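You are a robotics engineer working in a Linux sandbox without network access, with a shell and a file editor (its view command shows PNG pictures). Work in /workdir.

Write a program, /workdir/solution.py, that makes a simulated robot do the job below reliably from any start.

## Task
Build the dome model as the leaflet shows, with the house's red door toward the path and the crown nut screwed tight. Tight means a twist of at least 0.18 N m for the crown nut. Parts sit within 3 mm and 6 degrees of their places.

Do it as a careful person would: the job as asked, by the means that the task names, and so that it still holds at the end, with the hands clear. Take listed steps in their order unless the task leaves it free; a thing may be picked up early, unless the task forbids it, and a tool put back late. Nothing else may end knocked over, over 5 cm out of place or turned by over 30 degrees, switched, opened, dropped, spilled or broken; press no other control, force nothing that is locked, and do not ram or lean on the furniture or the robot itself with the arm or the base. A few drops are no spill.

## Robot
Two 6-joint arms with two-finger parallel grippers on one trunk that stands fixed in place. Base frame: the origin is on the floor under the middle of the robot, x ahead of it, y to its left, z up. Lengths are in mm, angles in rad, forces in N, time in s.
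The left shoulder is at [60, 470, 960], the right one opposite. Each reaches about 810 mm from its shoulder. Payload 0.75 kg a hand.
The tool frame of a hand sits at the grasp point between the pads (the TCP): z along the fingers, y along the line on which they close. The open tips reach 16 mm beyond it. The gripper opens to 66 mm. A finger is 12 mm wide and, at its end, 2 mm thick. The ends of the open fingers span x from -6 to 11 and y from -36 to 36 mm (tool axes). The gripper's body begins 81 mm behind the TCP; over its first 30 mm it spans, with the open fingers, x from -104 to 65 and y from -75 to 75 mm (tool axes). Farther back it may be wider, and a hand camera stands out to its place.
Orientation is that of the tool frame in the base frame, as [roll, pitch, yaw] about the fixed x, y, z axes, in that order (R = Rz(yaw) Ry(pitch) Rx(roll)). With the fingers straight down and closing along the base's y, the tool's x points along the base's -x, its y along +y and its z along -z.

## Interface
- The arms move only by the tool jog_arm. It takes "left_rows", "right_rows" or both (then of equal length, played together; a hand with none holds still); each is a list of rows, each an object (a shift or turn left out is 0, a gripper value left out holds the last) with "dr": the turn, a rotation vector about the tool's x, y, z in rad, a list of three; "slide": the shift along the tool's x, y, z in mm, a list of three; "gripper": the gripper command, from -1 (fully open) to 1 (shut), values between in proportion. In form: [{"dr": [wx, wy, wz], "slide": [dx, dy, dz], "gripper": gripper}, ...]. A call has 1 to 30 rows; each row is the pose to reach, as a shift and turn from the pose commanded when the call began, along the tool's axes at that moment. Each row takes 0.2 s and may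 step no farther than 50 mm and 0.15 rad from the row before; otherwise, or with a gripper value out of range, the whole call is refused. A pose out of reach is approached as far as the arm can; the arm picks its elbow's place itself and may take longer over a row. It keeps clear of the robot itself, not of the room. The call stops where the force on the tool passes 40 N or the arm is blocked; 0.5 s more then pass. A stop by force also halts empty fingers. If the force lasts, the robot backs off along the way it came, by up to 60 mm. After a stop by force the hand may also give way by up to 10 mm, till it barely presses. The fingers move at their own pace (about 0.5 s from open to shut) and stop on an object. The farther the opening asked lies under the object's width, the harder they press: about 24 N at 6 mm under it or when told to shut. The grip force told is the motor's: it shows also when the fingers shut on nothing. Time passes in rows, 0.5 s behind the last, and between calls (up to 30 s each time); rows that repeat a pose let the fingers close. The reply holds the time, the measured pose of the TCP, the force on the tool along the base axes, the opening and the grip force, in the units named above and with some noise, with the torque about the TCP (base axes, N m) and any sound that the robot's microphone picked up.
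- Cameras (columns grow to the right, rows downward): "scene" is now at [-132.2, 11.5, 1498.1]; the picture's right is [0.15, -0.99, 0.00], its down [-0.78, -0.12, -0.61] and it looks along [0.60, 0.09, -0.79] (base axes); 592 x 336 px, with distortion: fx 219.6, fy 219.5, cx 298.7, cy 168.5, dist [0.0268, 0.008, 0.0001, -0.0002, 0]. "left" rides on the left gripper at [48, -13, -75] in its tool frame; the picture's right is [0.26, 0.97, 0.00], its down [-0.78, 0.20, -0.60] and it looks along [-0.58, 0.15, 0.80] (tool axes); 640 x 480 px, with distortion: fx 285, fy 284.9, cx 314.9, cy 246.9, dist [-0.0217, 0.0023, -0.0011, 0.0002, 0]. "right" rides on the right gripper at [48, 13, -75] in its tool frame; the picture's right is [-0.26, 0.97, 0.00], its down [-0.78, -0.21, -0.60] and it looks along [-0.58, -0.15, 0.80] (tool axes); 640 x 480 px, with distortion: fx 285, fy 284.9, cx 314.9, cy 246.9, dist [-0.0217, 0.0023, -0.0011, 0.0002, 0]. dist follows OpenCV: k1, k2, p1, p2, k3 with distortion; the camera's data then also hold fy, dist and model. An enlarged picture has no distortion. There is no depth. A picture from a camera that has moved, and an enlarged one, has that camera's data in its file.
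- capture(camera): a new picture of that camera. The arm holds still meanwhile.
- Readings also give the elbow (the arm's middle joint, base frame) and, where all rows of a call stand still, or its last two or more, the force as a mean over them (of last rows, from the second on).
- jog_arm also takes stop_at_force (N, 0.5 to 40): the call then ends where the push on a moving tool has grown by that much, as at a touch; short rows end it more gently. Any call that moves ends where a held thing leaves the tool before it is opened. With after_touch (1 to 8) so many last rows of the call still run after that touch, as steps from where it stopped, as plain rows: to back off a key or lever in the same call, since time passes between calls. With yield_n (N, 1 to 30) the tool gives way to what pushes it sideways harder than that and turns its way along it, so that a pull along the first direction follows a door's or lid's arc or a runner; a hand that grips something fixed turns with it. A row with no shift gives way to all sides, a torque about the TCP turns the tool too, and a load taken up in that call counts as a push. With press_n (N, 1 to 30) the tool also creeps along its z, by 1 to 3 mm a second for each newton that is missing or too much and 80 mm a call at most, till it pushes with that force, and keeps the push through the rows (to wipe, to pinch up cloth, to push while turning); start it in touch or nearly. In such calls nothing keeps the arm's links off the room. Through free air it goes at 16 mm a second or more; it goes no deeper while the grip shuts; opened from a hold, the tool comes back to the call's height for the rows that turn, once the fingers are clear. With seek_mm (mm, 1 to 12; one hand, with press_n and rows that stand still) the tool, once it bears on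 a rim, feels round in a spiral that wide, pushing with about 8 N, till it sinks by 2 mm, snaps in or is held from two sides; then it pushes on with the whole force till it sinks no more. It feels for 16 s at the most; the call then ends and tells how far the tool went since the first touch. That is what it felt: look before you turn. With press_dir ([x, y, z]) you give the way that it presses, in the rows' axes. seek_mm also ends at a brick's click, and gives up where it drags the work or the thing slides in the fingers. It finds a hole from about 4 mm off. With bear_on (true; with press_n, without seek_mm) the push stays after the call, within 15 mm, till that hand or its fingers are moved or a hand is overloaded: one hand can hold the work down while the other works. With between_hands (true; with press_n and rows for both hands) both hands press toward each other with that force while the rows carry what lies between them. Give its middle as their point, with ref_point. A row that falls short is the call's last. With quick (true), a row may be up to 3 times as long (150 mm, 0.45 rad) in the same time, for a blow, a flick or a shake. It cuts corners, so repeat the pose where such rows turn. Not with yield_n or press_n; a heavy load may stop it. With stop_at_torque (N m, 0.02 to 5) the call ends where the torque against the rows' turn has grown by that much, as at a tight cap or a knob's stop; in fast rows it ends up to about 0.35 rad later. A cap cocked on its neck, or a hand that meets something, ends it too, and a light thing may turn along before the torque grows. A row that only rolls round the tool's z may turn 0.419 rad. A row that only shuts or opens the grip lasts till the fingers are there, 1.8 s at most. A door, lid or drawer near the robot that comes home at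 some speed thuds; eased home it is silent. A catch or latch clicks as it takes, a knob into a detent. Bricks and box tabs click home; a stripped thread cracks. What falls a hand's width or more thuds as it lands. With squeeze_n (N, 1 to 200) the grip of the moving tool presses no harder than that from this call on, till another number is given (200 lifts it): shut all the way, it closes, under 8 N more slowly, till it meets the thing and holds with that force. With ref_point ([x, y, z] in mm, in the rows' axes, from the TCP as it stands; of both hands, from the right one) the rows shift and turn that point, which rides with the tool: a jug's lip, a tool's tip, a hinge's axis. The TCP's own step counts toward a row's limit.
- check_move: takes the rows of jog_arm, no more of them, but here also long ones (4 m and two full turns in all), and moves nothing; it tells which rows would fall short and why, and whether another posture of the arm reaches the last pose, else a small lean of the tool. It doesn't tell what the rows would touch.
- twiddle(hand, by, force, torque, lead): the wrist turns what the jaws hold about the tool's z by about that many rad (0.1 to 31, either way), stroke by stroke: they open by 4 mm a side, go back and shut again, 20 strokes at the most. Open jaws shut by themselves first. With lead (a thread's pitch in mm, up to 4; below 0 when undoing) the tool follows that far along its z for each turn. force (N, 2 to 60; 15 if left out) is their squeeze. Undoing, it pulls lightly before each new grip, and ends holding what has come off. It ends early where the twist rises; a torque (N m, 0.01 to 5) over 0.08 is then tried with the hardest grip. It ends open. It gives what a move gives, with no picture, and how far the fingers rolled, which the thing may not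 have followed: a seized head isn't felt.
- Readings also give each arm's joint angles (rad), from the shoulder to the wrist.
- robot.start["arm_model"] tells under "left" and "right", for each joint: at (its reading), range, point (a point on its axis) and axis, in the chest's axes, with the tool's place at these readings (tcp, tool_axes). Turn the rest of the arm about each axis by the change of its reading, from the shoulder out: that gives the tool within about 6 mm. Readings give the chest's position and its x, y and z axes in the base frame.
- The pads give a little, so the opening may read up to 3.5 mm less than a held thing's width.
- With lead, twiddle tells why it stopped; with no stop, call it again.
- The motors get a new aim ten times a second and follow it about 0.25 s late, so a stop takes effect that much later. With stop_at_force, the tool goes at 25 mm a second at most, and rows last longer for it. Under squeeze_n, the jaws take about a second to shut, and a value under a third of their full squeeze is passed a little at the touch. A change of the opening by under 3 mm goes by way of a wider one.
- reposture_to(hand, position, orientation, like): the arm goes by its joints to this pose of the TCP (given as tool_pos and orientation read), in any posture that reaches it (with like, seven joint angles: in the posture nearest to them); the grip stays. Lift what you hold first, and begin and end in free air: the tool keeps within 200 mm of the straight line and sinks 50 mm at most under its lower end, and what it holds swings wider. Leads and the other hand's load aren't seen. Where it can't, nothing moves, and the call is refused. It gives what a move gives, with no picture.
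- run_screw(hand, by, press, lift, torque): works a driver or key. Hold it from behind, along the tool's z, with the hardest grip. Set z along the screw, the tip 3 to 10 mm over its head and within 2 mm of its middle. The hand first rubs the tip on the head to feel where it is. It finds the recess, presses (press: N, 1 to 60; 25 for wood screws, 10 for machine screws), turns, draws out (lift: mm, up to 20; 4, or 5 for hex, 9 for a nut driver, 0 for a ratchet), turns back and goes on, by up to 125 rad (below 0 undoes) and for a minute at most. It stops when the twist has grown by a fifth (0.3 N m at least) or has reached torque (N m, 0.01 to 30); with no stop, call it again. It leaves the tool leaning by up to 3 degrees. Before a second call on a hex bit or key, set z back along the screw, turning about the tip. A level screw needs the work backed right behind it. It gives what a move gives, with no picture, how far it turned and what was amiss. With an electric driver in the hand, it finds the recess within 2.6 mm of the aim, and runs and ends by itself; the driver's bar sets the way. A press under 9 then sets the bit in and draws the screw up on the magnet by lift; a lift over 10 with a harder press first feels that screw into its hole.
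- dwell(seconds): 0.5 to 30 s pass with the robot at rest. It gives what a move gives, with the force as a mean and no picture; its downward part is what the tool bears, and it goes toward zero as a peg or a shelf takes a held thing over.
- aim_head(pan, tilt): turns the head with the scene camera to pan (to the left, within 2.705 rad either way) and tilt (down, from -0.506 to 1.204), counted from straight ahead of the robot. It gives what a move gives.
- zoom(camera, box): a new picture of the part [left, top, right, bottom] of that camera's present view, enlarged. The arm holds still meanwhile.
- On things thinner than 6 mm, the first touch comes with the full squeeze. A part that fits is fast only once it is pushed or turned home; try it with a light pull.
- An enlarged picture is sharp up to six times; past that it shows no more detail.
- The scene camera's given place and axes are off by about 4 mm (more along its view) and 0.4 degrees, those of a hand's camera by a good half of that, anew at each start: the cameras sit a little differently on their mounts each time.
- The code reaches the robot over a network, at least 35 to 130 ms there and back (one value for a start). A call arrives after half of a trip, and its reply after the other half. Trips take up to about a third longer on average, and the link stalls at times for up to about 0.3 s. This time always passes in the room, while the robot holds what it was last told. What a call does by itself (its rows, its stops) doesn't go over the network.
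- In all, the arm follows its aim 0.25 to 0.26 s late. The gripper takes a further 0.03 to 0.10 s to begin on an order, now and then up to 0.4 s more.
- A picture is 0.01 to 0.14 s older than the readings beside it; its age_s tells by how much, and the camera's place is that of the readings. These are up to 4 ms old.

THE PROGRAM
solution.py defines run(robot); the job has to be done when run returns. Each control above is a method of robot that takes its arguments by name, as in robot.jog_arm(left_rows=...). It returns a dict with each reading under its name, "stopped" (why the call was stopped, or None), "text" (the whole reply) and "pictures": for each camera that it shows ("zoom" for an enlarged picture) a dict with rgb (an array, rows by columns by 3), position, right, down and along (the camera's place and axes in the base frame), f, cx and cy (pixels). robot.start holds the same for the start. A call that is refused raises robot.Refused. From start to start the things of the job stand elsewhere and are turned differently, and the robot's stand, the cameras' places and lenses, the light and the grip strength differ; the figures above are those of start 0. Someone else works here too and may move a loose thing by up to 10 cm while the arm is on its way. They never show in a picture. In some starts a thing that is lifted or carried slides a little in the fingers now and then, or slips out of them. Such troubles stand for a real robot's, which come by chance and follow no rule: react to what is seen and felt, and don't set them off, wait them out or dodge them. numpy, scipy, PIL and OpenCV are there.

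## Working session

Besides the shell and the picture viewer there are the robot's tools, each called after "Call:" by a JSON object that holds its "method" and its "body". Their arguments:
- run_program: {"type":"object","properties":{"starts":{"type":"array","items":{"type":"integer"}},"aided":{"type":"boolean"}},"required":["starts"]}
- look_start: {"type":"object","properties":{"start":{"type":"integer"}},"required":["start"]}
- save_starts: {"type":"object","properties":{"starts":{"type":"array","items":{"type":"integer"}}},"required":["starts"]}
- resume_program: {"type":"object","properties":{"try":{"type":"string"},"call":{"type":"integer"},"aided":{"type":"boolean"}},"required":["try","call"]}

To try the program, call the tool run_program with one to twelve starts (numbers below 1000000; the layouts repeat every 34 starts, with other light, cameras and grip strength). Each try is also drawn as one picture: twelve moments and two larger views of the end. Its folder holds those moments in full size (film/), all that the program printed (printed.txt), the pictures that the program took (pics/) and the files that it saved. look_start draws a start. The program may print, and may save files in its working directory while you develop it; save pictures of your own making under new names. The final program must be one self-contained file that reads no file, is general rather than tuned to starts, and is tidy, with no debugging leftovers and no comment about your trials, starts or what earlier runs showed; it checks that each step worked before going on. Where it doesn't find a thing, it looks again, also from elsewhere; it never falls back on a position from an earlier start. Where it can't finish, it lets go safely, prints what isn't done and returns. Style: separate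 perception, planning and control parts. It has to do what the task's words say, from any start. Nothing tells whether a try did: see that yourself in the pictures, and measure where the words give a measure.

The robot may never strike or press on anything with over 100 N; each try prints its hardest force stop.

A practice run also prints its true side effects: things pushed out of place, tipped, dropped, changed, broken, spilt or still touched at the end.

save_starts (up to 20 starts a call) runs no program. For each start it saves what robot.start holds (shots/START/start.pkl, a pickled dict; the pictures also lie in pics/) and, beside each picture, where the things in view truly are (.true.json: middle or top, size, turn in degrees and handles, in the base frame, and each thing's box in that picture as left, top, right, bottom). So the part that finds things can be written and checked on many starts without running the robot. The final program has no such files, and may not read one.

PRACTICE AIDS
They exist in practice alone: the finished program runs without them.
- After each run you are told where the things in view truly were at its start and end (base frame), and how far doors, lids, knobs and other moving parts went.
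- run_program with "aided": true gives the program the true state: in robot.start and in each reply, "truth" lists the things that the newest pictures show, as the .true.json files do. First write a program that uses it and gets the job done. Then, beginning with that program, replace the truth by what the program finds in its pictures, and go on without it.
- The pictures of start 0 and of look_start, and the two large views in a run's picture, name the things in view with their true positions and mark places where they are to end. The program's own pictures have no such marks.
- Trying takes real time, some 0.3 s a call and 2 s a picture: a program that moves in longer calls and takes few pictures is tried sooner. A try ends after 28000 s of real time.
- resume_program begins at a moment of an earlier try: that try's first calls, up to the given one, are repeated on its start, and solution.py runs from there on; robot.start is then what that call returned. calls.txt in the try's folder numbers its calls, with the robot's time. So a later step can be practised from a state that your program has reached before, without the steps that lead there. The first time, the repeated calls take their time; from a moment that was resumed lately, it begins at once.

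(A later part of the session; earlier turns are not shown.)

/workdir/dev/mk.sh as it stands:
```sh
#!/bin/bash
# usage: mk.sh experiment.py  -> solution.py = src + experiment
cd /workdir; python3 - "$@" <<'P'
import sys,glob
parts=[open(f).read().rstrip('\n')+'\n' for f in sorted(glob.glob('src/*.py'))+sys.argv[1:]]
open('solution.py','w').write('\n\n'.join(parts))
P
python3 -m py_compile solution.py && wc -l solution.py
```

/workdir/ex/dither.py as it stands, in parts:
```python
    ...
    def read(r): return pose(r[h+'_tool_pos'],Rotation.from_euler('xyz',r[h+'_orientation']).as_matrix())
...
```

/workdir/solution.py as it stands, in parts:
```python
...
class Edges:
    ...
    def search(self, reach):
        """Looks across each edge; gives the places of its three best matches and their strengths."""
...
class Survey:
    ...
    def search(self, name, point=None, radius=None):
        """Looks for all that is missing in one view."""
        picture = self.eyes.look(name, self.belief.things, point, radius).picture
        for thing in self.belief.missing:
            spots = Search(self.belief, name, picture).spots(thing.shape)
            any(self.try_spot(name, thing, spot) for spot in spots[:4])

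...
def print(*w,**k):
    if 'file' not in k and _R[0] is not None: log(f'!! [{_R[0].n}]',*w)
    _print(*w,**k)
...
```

```bash
cd /workdir; dev/mk.sh; sed -n 1,50p solution.py; python3 - <<'EOF'
import re,ast,collections
s=open('/workdir/solution.py').read(); t=ast.parse(s)
words=collections.Counter(re.findall(r'[A-Za-z_]\w*',s))
for n in ast.walk(t):
    names=[]
    if isinstance(n,(ast.FunctionDef,ast.ClassDef)): names=[n.name]
    elif isinstance(n,ast.Assign): names=[x.id for tg in n.targets for x in ast.walk(tg) if isinstance(x,ast.Name)]+[x.attr for tg in n.targets for x in ast.walk(tg) if isinstance(x,ast.Attribute)]
    elif isinstance(n,(ast.Import,ast.ImportFrom)): names=[a.asname or a.name for a in n.names]
    for k in names:
        if words[k]<2 and k not in('run','__len__'): print('unused',k,n.lineno)
print('longest',sorted(len(l) for l in s.split('\n'))[-5:])
for i,l in enumerate(s.split('\n'),1):
    if re.search(r'print\(|open\(|pickle|truth|\bstart \d|trial run|earlier run|debug|TODO',l): print(i,l)
EOF
python3 -m pyflakes solution.py 2>/dev/null | head; grep -n "^# [A-Z]" solution.py
```

```text
3370 solution.py
"""Builds the dome model: house, roof, trees, mast, ribs, hoop and crown nut.

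The file has four parts: geometry (frames, shapes, the arm), perception (fitting
the shapes to pictures), planning (grasps and paths) and control (moves and the job).
Lengths are in mm, angles in rad, poses are 4 x 4 matrices in the robot's base frame.
"""
import functools
import itertools
import re

import cv2
import numpy as np
from scipy.spatial import ConvexHull, cKDTree
from scipy.spatial.transform import Rotation

cv2.setNumThreads(1)

# =============================================================================
# Geometry: frames
# =============================================================================

DEG = np.pi / 180
UP = np.array([0.0, 0.0, 1.0])


def norm(v):
    return float(np.linalg.norm(v))


def unit(v):
    v = np.asarray(v, float)
    return v / (np.linalg.norm(v, axis=-1, keepdims=True) + 1e-12)


def wrap(angle, period=2 * np.pi):
    return (angle + period / 2) % period - period / 2


def ramp(value, none, full):
    """0 at one value, 1 at another, and in proportion between them."""
    return np.clip((value - none) / (full - none), 0, 1)


def skew(v):
    return np.array([[0.0, -v[2], v[1]], [v[2], 0.0, -v[0]], [-v[1], v[0], 0.0]])


def rot(w):
    """Rotation matrix of a rotation vector."""
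    angle = norm(w)
longest [125, 126, 126, 127, 129]
3335                 print("Setback:", setback)
3359                     print("Setback:", setback)
3362         print("Not done: " + ", ".join(undone) if undone else "The model is built and the crown nut is tight.")
19:# Geometry: frames
140:# Geometry: shapes
143:# The look of each material: its brightness where it faces up, and its hue (red against blue, green against both).
266:# The model's measures. Heights of the base count from the table, those of a part from its underside.
402:# Boxes round the rest of a hand, in the tool's frame: rails, bracket, rear camera, wrist.
425:# Geometry: the arm
434:# The joints are kept in this box: inside their ranges, clear of a straight elbow or wrist.
510:# Perception: pictures, drawing shapes into them and finding their edges
771:# Perception: what is known about the arms, the cameras and the things
1015:# Perception: fitting the belief to a picture
1214:# Perception: finding things whose pose is not known
1506:# Planning: the places of the leaflet
1601:# Planning: free space and paths
1821:# Planning: grasps, and routes from a thing's pose to its place
2199:# Planning: strokes that turn the nut
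2248:# Planning: where to look from
2296:# Control: moving a hand and taking pictures
2505:# Control: getting about, picking up and handing over
2698:# Control: setting a part into its place
2828:# Control: screwing the nut tight
3008:# Control: taking stock
3186:# Control: the job
```

```bash
cd /workdir; rm -rf /tmp/src_046; cp -r src /tmp/src_046; cp solution.py /tmp/final_046.py; grep -c harness solution.py; md5sum solution.py
```

```text
0
89f22400447029ab6b95cc34dec01025  solution.py
```

Call:
{"method": "run_program", "body": {"starts": [145,146,147,148,149,150,151,152,153,154]}}

```text
start 145: the program ran to its end; ended at 1432 s after 721 calls; force stops 0; side effects: none; picture: runs/046_start145/film.png
truly, at the start (base frame, mm): plywood rib middle [595.0, 350.0, 818.0], turned -180.0 degrees; plywood rib middle [595.0, 313.0, 818.0], turned -180.0 degrees; plywood rib middle [595.0, 276.0, 818.0], turned -180.0 degrees; plywood rib middle [595.0, 239.0, 818.0], turned -180.0 degrees; plywood rib middle [595.0, 202.0, 818.0], turned -180.0 degrees; plywood rib middle [595.0, 165.0, 818.0], turned -180.0 degrees; model tree middle [346.0, 279.0, 770.0], turned 123.0 degrees; model tree middle [337.0, 43.0, 770.0], turned -68.0 degrees; dome mast middle [402.0, 433.0, 816.0], turned -100.0 degrees; model house middle [376.0, -569.0, 756.0], turned -15.0 degrees; house roof middle [368.0, -427.0, 753.0], turned -74.0 degrees; pink hoop middle [582.0, -397.0, 746.0], turned 101.0 degrees; crown nut middle [373.0, -315.0, 748.0], turned -39.0 degrees; round turf base middle [520.0, -50.0, 761.0], turned -90.0 degrees
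truly, at the end (base frame, mm): plywood rib middle [462.0, -16.0, 827.0], turned 150.0 degrees; plywood rib middle [461.0, -83.0, 827.0], turned -150.0 degrees; plywood rib middle [521.0, 16.0, 827.0], turned 89.0 degrees; plywood rib middle [519.0, -118.0, 827.0], turned -90.0 degrees; plywood rib middle [579.0, -18.0, 827.0], turned 30.0 degrees; plywood rib middle [578.0, -86.0, 827.0], turned -30.0 degrees; model tree middle [554.0, 5.0, 788.0], turned -12.0 degrees; model tree middle [552.0, -107.0, 788.0], turned -104.0 degrees; dome mast middle [520.0, -51.0, 834.0], turned 86.0 degrees; model house middle [458.0, -50.0, 774.0], turned -91.0 degrees; house roof middle [458.0, -50.0, 796.0], turned 89.0 degrees; pink hoop middle [520.0, -51.0, 850.0], turned -170.0 degrees; crown nut middle [520.0, -51.0, 904.0], turned 38.0 degrees
The model is built and the crown nut is tight.

start 146: the program ran to its end; ended at 1073 s after 604 calls; force stops 0; side effects: none; picture: runs/046_start146/film.png
truly, at the start (base frame, mm): plywood rib middle [495.0, 450.0, 818.0], turned 180.0 degrees; plywood rib middle [495.0, 413.0, 818.0], turned 180.0 degrees; plywood rib middle [495.0, 376.0, 818.0], turned 180.0 degrees; plywood rib middle [495.0, 339.0, 818.0], turned 180.0 degrees; plywood rib middle [495.0, 302.0, 818.0], turned 180.0 degrees; plywood rib middle [495.0, 265.0, 818.0], turned 180.0 degrees; model tree middle [269.0, 292.0, 770.0], turned -17.0 degrees; model tree middle [275.0, 567.0, 770.0], turned -24.0 degrees; dome mast middle [383.0, 518.0, 816.0], turned 121.0 degrees; model house middle [261.0, -177.0, 756.0], turned 58.0 degrees; house roof middle [386.0, -446.0, 753.0], turned -54.0 degrees; pink hoop middle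 [468.0, -249.0, 746.0], turned -180.0 degrees; crown nut middle [512.0, -422.0, 748.0], turned 54.0 degrees; round turf base middle [420.0, 50.0, 761.0], turned -90.0 degrees; leaflet middle [698.0, 148.0, 873.0], turned -86.0 degrees
truly, at the end (base frame, mm): plywood rib middle [362.0, 84.0, 827.0], turned 150.0 degrees; plywood rib middle [360.0, 17.0, 827.0], turned -150.0 degrees; plywood rib middle [420.0, 117.0, 827.0], turned 90.0 degrees; plywood rib middle [418.0, -18.0, 827.0], turned -90.0 degrees; plywood rib middle [479.0, 83.0, 827.0], turned 30.0 degrees; plywood rib middle [477.0, 15.0, 827.0], turned -30.0 degrees; model tree middle [452.0, -7.0, 788.0], turned 58.0 degrees; model tree middle [453.0, 105.0, 788.0], turned -20.0 degrees; dome mast middle [419.0, 50.0, 834.0], turned -154.0 degrees; model house middle [358.0, 51.0, 774.0], turned -91.0 degrees; house roof middle [357.0, 51.0, 796.0], turned 89.0 degrees; pink hoop middle [420.0, 50.0, 850.0], turned -92.0 degrees; crown nut middle [419.0, 50.0, 904.0], turned 50.0 degrees
The model is built and the crown nut is tight.

start 147: the program ran to its end; ended at 1469 s after 774 calls; force stops 0; side effects: none; picture: runs/046_start147/film.png
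truly, at the start (base frame, mm): plywood rib middle [645.0, 400.0, 818.0], turned 180.0 degrees; plywood rib middle [645.0, 363.0, 818.0], turned 180.0 degrees; plywood rib middle [645.0, 326.0, 818.0], turned 180.0 degrees; plywood rib middle [645.0, 289.0, 818.0], turned 180.0 degrees; plywood rib middle [645.0, 252.0, 818.0], turned 180.0 degrees; plywood rib middle [645.0, 215.0, 818.0], turned 180.0 degrees; model tree middle [420.0, 312.0, 770.0], turned -5.0 degrees; model tree middle [391.0, 62.0, 770.0], turned -46.0 degrees; dome mast middle [471.0, 509.0, 816.0], turned 4.0 degrees; model house middle [487.0, -338.0, 756.0], turned -85.0 degrees; house roof middle [448.0, -426.0, 753.0], turned 26.0 degrees; pink hoop middle [653.0, -285.0, 746.0], turned -95.0 degrees; crown nut middle [463.0, -216.0, 748.0], turned -82.0 degrees; round turf base middle [570.0, 0.0, 761.0], turned -90.0 degrees
truly, at the end (base frame, mm): plywood rib middle [513.0, 34.0, 827.0], turned 151.0 degrees; plywood rib middle [512.0, -33.0, 827.0], turned -150.0 degrees; plywood rib middle [572.0, 67.0, 827.0], turned 90.0 degrees; plywood rib middle [570.0, -68.0, 827.0], turned -89.0 degrees; plywood rib middle [630.0, 33.0, 827.0], turned 31.0 degrees; plywood rib middle [630.0, -35.0, 827.0], turned -30.0 degrees; model tree middle [604.0, 56.0, 788.0], turned -123.0 degrees; model tree middle [604.0, -56.0, 788.0], turned -93.0 degrees; dome mast middle [571.0, 0.0, 834.0], turned -94.0 degrees; model house middle [509.0, 0.0, 774.0], turned -90.0 degrees; house roof middle [510.0, 1.0, 796.0], turned -90.0 degrees; pink hoop middle [572.0, -1.0, 850.0], turned -66.0 degrees; crown nut middle [571.0, 0.0, 904.0], turned 16.0 degrees
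The model is built and the crown nut is tight.

start 148: the program ran to its end; ended at 1370 s after 699 calls; force stops 0; side effects: none; picture: runs/046_start148/film.png
truly, at the start (base frame, mm): plywood rib middle [545.0, 450.0, 818.0], turned 180.0 degrees; plywood rib middle [545.0, 413.0, 818.0], turned 180.0 degrees; plywood rib middle [545.0, 376.0, 818.0], turned 180.0 degrees; plywood rib middle [545.0, 339.0, 818.0], turned 180.0 degrees; plywood rib middle [545.0, 302.0, 818.0], turned 180.0 degrees; plywood rib middle [545.0, 265.0, 818.0], turned 180.0 degrees; model tree middle [281.0, 32.0, 770.0], turned -131.0 degrees; model tree middle [300.0, 270.0, 770.0], turned -85.0 degrees; dome mast middle [370.0, 271.0, 825.0], turned 39.0 degrees; model house middle [312.0, -249.0, 756.0], turned -169.0 degrees; house roof middle [316.0, -442.0, 753.0], turned 114.0 degrees; pink hoop middle [580.0, -323.0, 746.0], turned -172.0 degrees; crown nut middle [397.0, -145.0, 748.0], turned -78.0 degrees; round turf base middle [470.0, 50.0, 761.0], turned -90.0 degrees
truly, at the end (base frame, mm): plywood rib middle [412.0, 84.0, 827.0], turned 150.0 degrees; plywood rib middle [411.0, 17.0, 827.0], turned -150.0 degrees; plywood rib middle [471.0, 118.0, 827.0], turned 90.0 degrees; plywood rib middle [469.0, -18.0, 827.0], turned -90.0 degrees; plywood rib middle [529.0, 83.0, 827.0], turned 30.0 degrees; plywood rib middle [528.0, 15.0, 827.0], turned -30.0 degrees; model tree middle [503.0, -6.0, 788.0], turned 171.0 degrees; model tree middle [504.0, 106.0, 788.0], turned -159.0 degrees; dome mast middle [470.0, 50.0, 834.0], turned 146.0 degrees; model house middle [409.0, 50.0, 774.0], turned -90.0 degrees; house roof middle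 [409.0, 51.0, 796.0], turned -90.0 degrees; pink hoop middle [470.0, 50.0, 850.0], turned -67.0 degrees; crown nut middle [470.0, 50.0, 904.0], turned -18.0 degrees
The model is built and the crown nut is tight.

start 149: the program ran to its end; ended at 1353 s after 700 calls; force stops 0; side effects: none; picture: runs/046_start149/film.png
truly, at the start (base frame, mm): plywood rib middle [545.0, 400.0, 818.0], turned 180.0 degrees; plywood rib middle [545.0, 363.0, 818.0], turned 180.0 degrees; plywood rib middle [545.0, 326.0, 818.0], turned 180.0 degrees; plywood rib middle [545.0, 289.0, 818.0], turned 180.0 degrees; plywood rib middle [545.0, 252.0, 818.0], turned 180.0 degrees; plywood rib middle [545.0, 215.0, 818.0], turned 180.0 degrees; model tree middle [290.0, 287.0, 770.0], turned -145.0 degrees; model tree middle [419.0, 458.0, 770.0], turned 156.0 degrees; dome mast middle [340.0, 213.0, 816.0], turned 137.0 degrees; model house middle [289.0, -279.0, 756.0], turned 82.0 degrees; house roof middle [282.0, -126.0, 753.0], turned -92.0 degrees; pink hoop middle [482.0, -320.0, 746.0], turned 87.0 degrees; crown nut middle [347.0, -480.0, 748.0], turned 78.0 degrees; round turf base middle [470.0, 0.0, 761.0], turned -90.0 degrees
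truly, at the end (base frame, mm): plywood rib middle [411.0, 35.0, 827.0], turned 150.0 degrees; plywood rib middle [411.0, -34.0, 827.0], turned -149.0 degrees; plywood rib middle [471.0, 67.0, 827.0], turned 90.0 degrees; plywood rib middle [469.0, -68.0, 827.0], turned -90.0 degrees; plywood rib middle [529.0, 32.0, 827.0], turned 30.0 degrees; plywood rib middle [528.0, -35.0, 827.0], turned -29.0 degrees; model tree middle [503.0, -57.0, 788.0], turned -84.0 degrees; model tree middle [504.0, 55.0, 788.0], turned 48.0 degrees; dome mast middle [470.0, 0.0, 834.0], turned 86.0 degrees; model house middle [408.0, 0.0, 774.0], turned -90.0 degrees; house roof middle [408.0, 1.0, 796.0], turned -90.0 degrees; pink hoop middle [470.0, 1.0, 850.0], turned -64.0 degrees; crown nut middle [470.0, 0.0, 904.0], turned -29.0 degrees
The model is built and the crown nut is tight.

start 150: the program ran to its end; ended at 1425 s after 735 calls; force stops 0; side effects: none; picture: runs/046_start150/film.png
truly, at the start (base frame, mm): plywood rib middle [595.0, 450.0, 818.0], turned -180.0 degrees; plywood rib middle [595.0, 413.0, 818.0], turned -180.0 degrees; plywood rib middle [595.0, 376.0, 818.0], turned -180.0 degrees; plywood rib middle [595.0, 339.0, 818.0], turned -180.0 degrees; plywood rib middle [595.0, 302.0, 818.0], turned -180.0 degrees; plywood rib middle [595.0, 265.0, 818.0], turned -180.0 degrees; model tree middle [408.0, 562.0, 770.0], turned 139.0 degrees; model tree middle [582.0, 554.0, 770.0], turned 63.0 degrees; dome mast middle [342.0, 357.0, 816.0], turned 175.0 degrees; model house middle [347.0, -194.0, 756.0], turned 80.0 degrees; house roof middle [465.0, -430.0, 753.0], turned 27.0 degrees; pink hoop middle [541.0, -246.0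, 746.0], turned -89.0 degrees; crown nut middle [333.0, -325.0, 748.0], turned 143.0 degrees; round turf base middle [520.0, 50.0, 761.0], turned -90.0 degrees
truly, at the end (base frame, mm): plywood rib middle [458.0, 81.0, 827.0], turned 151.0 degrees; plywood rib middle [458.0, 14.0, 827.0], turned -149.0 degrees; plywood rib middle [517.0, 115.0, 827.0], turned 91.0 degrees; plywood rib middle [517.0, -20.0, 827.0], turned -89.0 degrees; plywood rib middle [575.0, 82.0, 827.0], turned 31.0 degrees; plywood rib middle [575.0, 14.0, 827.0], turned -29.0 degrees; model tree middle [549.0, 104.0, 788.0], turned 170.0 degrees; model tree middle [550.0, -8.0, 788.0], turned 53.0 degrees; dome mast middle [517.0, 48.0, 834.0], turned -93.0 degrees; model house middle [455.0, 47.0, 774.0], turned -89.0 degrees; house roof middle [456.0, 48.0, 796.0], turned -89.0 degrees; pink hoop middle [516.0, 49.0, 850.0], turned -64.0 degrees; crown nut middle [517.0, 48.0, 904.0], turned 66.0 degrees
The model is built and the crown nut is tight.

start 151: the program ran to its end; ended at 1383 s after 760 calls; force stops 0; side effects: none; picture: runs/046_start151/film.png
truly, at the start (base frame, mm): plywood rib middle [595.0, 350.0, 818.0], turned 180.0 degrees; plywood rib middle [595.0, 313.0, 818.0], turned 180.0 degrees; plywood rib middle [595.0, 276.0, 818.0], turned 180.0 degrees; plywood rib middle [595.0, 239.0, 818.0], turned 180.0 degrees; plywood rib middle [595.0, 202.0, 818.0], turned 180.0 degrees; plywood rib middle [595.0, 165.0, 818.0], turned 180.0 degrees; model tree middle [476.0, 252.0, 770.0], turned -122.0 degrees; model tree middle [356.0, 271.0, 770.0], turned -57.0 degrees; dome mast middle [393.0, 158.0, 816.0], turned -39.0 degrees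; model house middle [346.0, -523.0, 756.0], turned -110.0 degrees; house roof middle [464.0, -328.0, 753.0], turned -8.0 degrees; pink hoop middle [626.0, -385.0, 746.0], turned -86.0 degrees; crown nut middle [352.0, -321.0, 748.0], turned -125.0 degrees; round turf base middle [520.0, -50.0, 761.0], turned -90.0 degrees
truly, at the end (base frame, mm): plywood rib middle [462.0, -16.0, 827.0], turned 151.0 degrees; plywood rib middle [461.0, -83.0, 827.0], turned -150.0 degrees; plywood rib middle [521.0, 17.0, 827.0], turned 90.0 degrees; plywood rib middle [519.0, -118.0, 827.0], turned -89.0 degrees; plywood rib middle [579.0, -17.0, 827.0], turned 31.0 degrees; plywood rib middle [578.0, -85.0, 827.0], turned -30.0 degrees; model tree middle [553.0, -106.0, 788.0], turned -152.0 degrees; model tree middle [553.0, 6.0, 788.0], turned 6.0 degrees; dome mast middle [520.0, -50.0, 834.0], turned -154.0 degrees; model house middle [458.0, -50.0, 774.0], turned -90.0 degrees; house roof middle [459.0, -50.0, 796.0], turned 89.0 degrees; pink hoop middle [520.0, -49.0, 850.0], turned -39.0 degrees; crown nut middle [520.0, -50.0, 904.0], turned 152.0 degrees
Setback: the right hand lost sight of the roof
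The model is built and the crown nut is tight.

start 152: the program ran to its end; ended at 1358 s after 707 calls; force stops 0; side effects: none; picture: runs/046_start152/film.png
truly, at the start (base frame, mm): plywood rib middle [545.0, 450.0, 818.0], turned 180.0 degrees; plywood rib middle [545.0, 413.0, 818.0], turned 180.0 degrees; plywood rib middle [545.0, 376.0, 818.0], turned 180.0 degrees; plywood rib middle [545.0, 339.0, 818.0], turned 180.0 degrees; plywood rib middle [545.0, 302.0, 818.0], turned 180.0 degrees; plywood rib middle [545.0, 265.0, 818.0], turned 180.0 degrees; model tree middle [295.0, 395.0, 770.0], turned -179.0 degrees; model tree middle [480.0, 497.0, 779.0], turned -121.0 degrees; dome mast middle [402.0, 387.0, 825.0], turned 25.0 degrees; model house middle [329.0, -137.0, 756.0], turned -28.0 degrees; house roof middle [345.0, -303.0, 753.0], turned -176.0 degrees; pink hoop middle [542.0, -348.0, 746.0], turned 99.0 degrees; crown nut middle [346.0, -469.0, 748.0], turned 163.0 degrees; round turf base middle [470.0, 50.0, 761.0], turned -90.0 degrees
truly, at the end (base frame, mm): plywood rib middle [411.0, 85.0, 827.0], turned 150.0 degrees; plywood rib middle [410.0, 18.0, 827.0], turned -150.0 degrees; plywood rib middle [470.0, 118.0, 827.0], turned 90.0 degrees; plywood rib middle [469.0, -17.0, 827.0], turned -90.0 degrees; plywood rib middle [528.0, 84.0, 827.0], turned 30.0 degrees; plywood rib middle [527.0, 16.0, 827.0], turned -30.0 degrees; model tree middle [502.0, -6.0, 788.0], turned 74.0 degrees; model tree middle [503.0, 106.0, 788.0], turned -149.0 degrees; dome mast middle [469.0, 51.0, 834.0], turned 27.0 degrees; model house middle [408.0, 51.0, 774.0], turned -90.0 degrees; house roof middle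 [408.0, 52.0, 796.0], turned -90.0 degrees; pink hoop middle [470.0, 51.0, 850.0], turned -128.0 degrees; crown nut middle [469.0, 51.0, 904.0], turned 16.0 degrees
The model is built and the crown nut is tight.

start 153: the program ran to its end; ended at 1498 s after 798 calls; force stops 0; side effects: none; picture: runs/046_start153/film.png
truly, at the start (base frame, mm): plywood rib middle [595.0, 350.0, 818.0], turned -180.0 degrees; plywood rib middle [595.0, 313.0, 818.0], turned -180.0 degrees; plywood rib middle [595.0, 276.0, 818.0], turned -180.0 degrees; plywood rib middle [595.0, 239.0, 818.0], turned -180.0 degrees; plywood rib middle [595.0, 202.0, 818.0], turned -180.0 degrees; plywood rib middle [595.0, 165.0, 818.0], turned -180.0 degrees; model tree middle [364.0, 399.0, 770.0], turned 180.0 degrees; model tree middle [453.0, 313.0, 779.0], turned 28.0 degrees; dome mast middle [379.0, 145.0, 816.0], turned -69.0 degrees; model house middle [409.0, -249.0, 756.0], turned 86.0 degrees; house roof middle [395.0, -333.0, 753.0], turned -96.0 degrees; pink hoop middle [643.0, -434.0, 746.0], turned -72.0 degrees; crown nut middle [404.0, -402.0, 748.0], turned 59.0 degrees; round turf base middle [520.0, -50.0, 761.0], turned -90.0 degrees
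truly, at the end (base frame, mm): plywood rib middle [461.0, -16.0, 827.0], turned 150.0 degrees; plywood rib middle [460.0, -83.0, 827.0], turned -150.0 degrees; plywood rib middle [520.0, 17.0, 827.0], turned 90.0 degrees; plywood rib middle [518.0, -118.0, 827.0], turned -90.0 degrees; plywood rib middle [578.0, -18.0, 827.0], turned 30.0 degrees; plywood rib middle [577.0, -86.0, 827.0], turned -30.0 degrees; model tree middle [553.0, 5.0, 788.0], turned -32.0 degrees; model tree middle [552.0, -107.0, 788.0], turned -34.0 degrees; dome mast middle [519.0, -51.0, 834.0], turned -34.0 degrees; model house middle [458.0, -50.0, 774.0], turned -91.0 degrees; house roof middle [458.0, -49.0, 796.0], turned 89.0 degrees; pink hoop middle [518.0, -50.0, 850.0], turned 33.0 degrees; crown nut middle [519.0, -51.0, 904.0], turned 16.0 degrees
Setback: the rib slid in the fingers
The model is built and the crown nut is tight.

start 154: the program ran to its end; ended at 4492 s after 1385 calls; force stops 0; side effects: none; picture: runs/046_start154/film.png
truly, at the start (base frame, mm): plywood rib middle [545.0, 350.0, 818.0], turned -180.0 degrees; plywood rib middle [545.0, 313.0, 818.0], turned -180.0 degrees; plywood rib middle [545.0, 276.0, 818.0], turned -180.0 degrees; plywood rib middle [545.0, 239.0, 818.0], turned -180.0 degrees; plywood rib middle [545.0, 202.0, 818.0], turned -180.0 degrees; plywood rib middle [545.0, 165.0, 818.0], turned -180.0 degrees; model tree middle [446.0, 315.0, 770.0], turned 41.0 degrees; model tree middle [437.0, 135.0, 770.0], turned 160.0 degrees; dome mast middle [515.0, 432.0, 816.0], turned 85.0 degrees; model house middle [359.0, -234.0, 756.0], turned 86.0 degrees; house roof middle [280.0, -132.0, 753.0],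 turned -6.0 degrees; pink hoop middle [549.0, -417.0, 746.0], turned -79.0 degrees; crown nut middle [338.0, -441.0, 748.0], turned 114.0 degrees; round turf base middle [470.0, -50.0, 761.0], turned -90.0 degrees
truly, at the end (base frame, mm): plywood rib middle [545.0, 350.0, 818.0], turned -180.0 degrees; plywood rib middle [545.0, 313.0, 818.0], turned -180.0 degrees; plywood rib middle [545.0, 276.0, 818.0], turned -180.0 degrees; plywood rib middle [545.0, 239.0, 818.0], turned -180.0 degrees; plywood rib middle [545.0, 202.0, 818.0], turned -180.0 degrees; plywood rib middle [545.0, 165.0, 818.0], turned -180.0 degrees; model tree middle [502.0, 8.0, 788.0], turned -47.0 degrees; model tree middle [503.0, -104.0, 788.0], turned -170.0 degrees; dome mast middle [515.0, 432.0, 816.0], turned 85.0 degrees; model house middle [408.0, -48.0, 774.0], turned -89.0 degrees; house roof middle [408.0, -48.0, 796.0], turned -90.0 degrees; pink hoop middle [549.0, -417.0, 746.0], turned -79.0 degrees; crown nut middle [338.0, -441.0, 748.0], turned 114.0 degrees
Setback: the right hand lost sight of the house
Setback: the left hand does not see the tree where it was
Setback: a part for the mast was not found
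Setback: a part for the mast was not found
Setback: a part for the mast was not found
Setback: a part for the mast was not found
Setback: a part for the mast was not found
Setback: a part for the mast was not found
Setback: a part for the mast was not found
Setback: a part for the mast was not found
Not done: mast, rib 1, rib 2, rib 3, rib 4, rib 5, rib 6, hoop, crown nut, tightening the nut
```

```bash
cd /workdir; ls runs | grep -E "start(18|52|86|120)$"; grep "admit.*mast" runs/037_start86/log.txt runs/036_start52/log.txt | cut -c1-170; ls runs/046_start154/pics | grep png | wc -l; sed -n 1,75p runs/046_start154/calls.txt | awk '{printf "%s:%s:%s ",$1,$2,$4}'; ls runs/046_start154/pics | grep png | head -60 | tr '\n' ' '
```

```text
032_start18
033_start18
033_start52
036_start52
037_start86
runs/037_start86/log.txt:   [19] admit scene mast False [-0.64]
runs/037_start86/log.txt:   [20] admit scene mast True [0.76] [508.39 427.74 818.4 ] [ 0. -0.  1.] 115
runs/037_start86/log.txt:   [52] admit left mast True [0.72 0.72] [510.52 432.18 815.23] [-0.  0.  1.] 116
941
1:2.1:dwell 2:2.2:capture 3:2.4:capture 4:3.5:reposture_to 5:7.9:jog_arm 6:8.8:reposture_to 7:13.6:jog_arm 8:14.8:aim_head 9:14.9:capture 10:15.1:zoom 11:15.2:zoom 12:16.4:zoom 13:16.5:zoom 14:16.8:zoom 15:17.6:zoom 16:18.7:zoom 17:18.9:zoom 18:19.2:zoom 19:19.6:zoom 20:19.8:zoom 21:20.7:zoom 22:21.0:zoom 23:21.2:zoom 24:21.5:zoom 25:21.8:zoom 26:21.9:zoom 27:22.3:zoom 28:22.5:zoom 29:22.6:zoom 30:22.8:zoom 31:22.9:zoom 32:23.1:zoom 33:23.4:zoom 34:24.0:zoom 35:24.2:zoom 36:24.4:zoom 37:30.2:jog_arm 38:30.3:zoom 39:32.7:zoom 40:37.0:jog_arm 41:37.2:zoom 42:42.6:jog_arm 43:44.2:jog_arm 44:50.1:jog_arm 45:50.2:zoom 46:52.2:zoom 47:58.2:jog_arm 48:58.3:zoom 49:62.9:jog_arm 50:68.5:jog_arm 51:68.6:zoom 52:69.0:zoom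 53:69.3:zoom 54:69.4:zoom 55:69.8:zoom 56:76.0:zoom 57:88.1:jog_arm 58:88.2:zoom 59:88.5:zoom 60:99.3:jog_arm 61:99.4:zoom 62:99.8:zoom 63:110.7:jog_arm 64:110.9:zoom 65:111.2:zoom 66:121.3:jog_arm 67:122.9:jog_arm 68:123.0:zoom 69:123.4:zoom 70:133.1:jog_arm 71:133.3:zoom 72:133.6:zoom 73:139.9:zoom 74:146.7:zoom 75:156.6:jog_arm 000_left.png 000_right.png 000_scene.png 002_left.png 003_right.png 011_scene.png 012_zoom.png 013_zoom.png 014_zoom.png 015_zoom.png 016_zoom.png 017_zoom.png 018_zoom.png 019_zoom.png 020_zoom.png 021_zoom.png 022_zoom.png 023_zoom.png 025_zoom.png 026_zoom.png 027_zoom.png 028_zoom.png 029_zoom.png 030_zoom.png 031_zoom.png 032_zoom.png 033_zoom.png 034_zoom.png 035_zoom.png 036_zoom.png 037_zoom.png 038_zoom.png 039_zoom.png 042_zoom.png 043_zoom.png 046_zoom.png 052_zoom.png 053_zoom.png 056_zoom.png 060_zoom.png 061_zoom.png 062_zoom.png 063_zoom.png 064_zoom.png 065_zoom.png 069_zoom.png 070_zoom.png 073_zoom.png 074_zoom.png 077_zoom.png 078_zoom.png 082_zoom.png 083_zoom.png 086_zoom.png 087_zoom.png 088_zoom.png 089_zoom.png 093_zoom.png 094_zoom.png 095_zoom.png 
```

View /workdir/runs/046_start154/film.png

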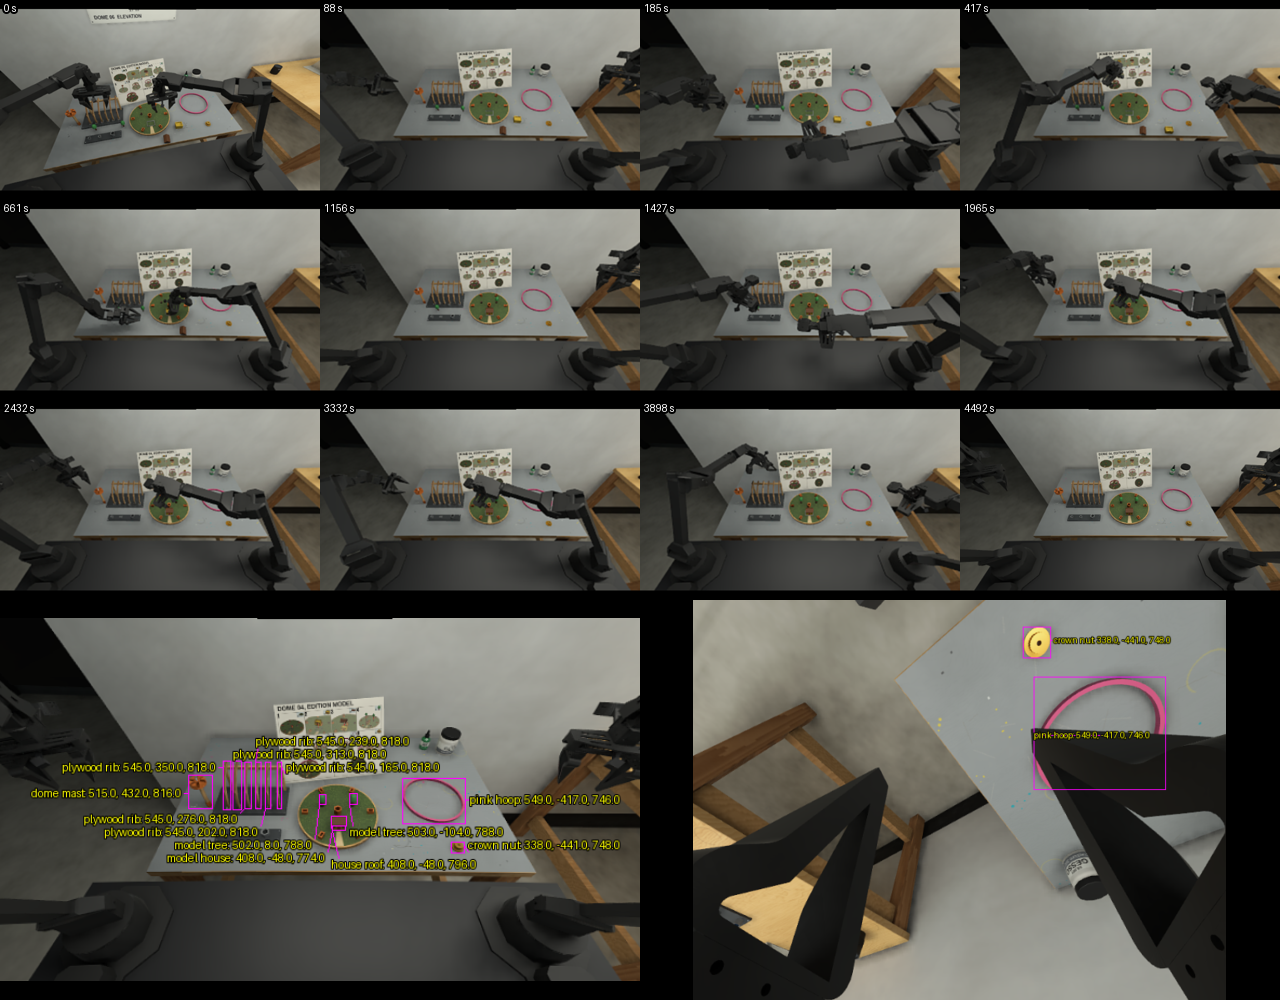

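```bash
md5sum /workdir/solution.py /tmp/final_046.py; cd /workdir && python3 -c "import ast;ast.parse(open('solution.py').read());print('parses')"; wc -l solution.py; grep -n "open(\|pickle\|truth" solution.py | head
```

```text
89f22400447029ab6b95cc34dec01025  /workdir/solution.py
89f22400447029ab6b95cc34dec01025  /tmp/final_046.py
parses
3370 solution.py
```

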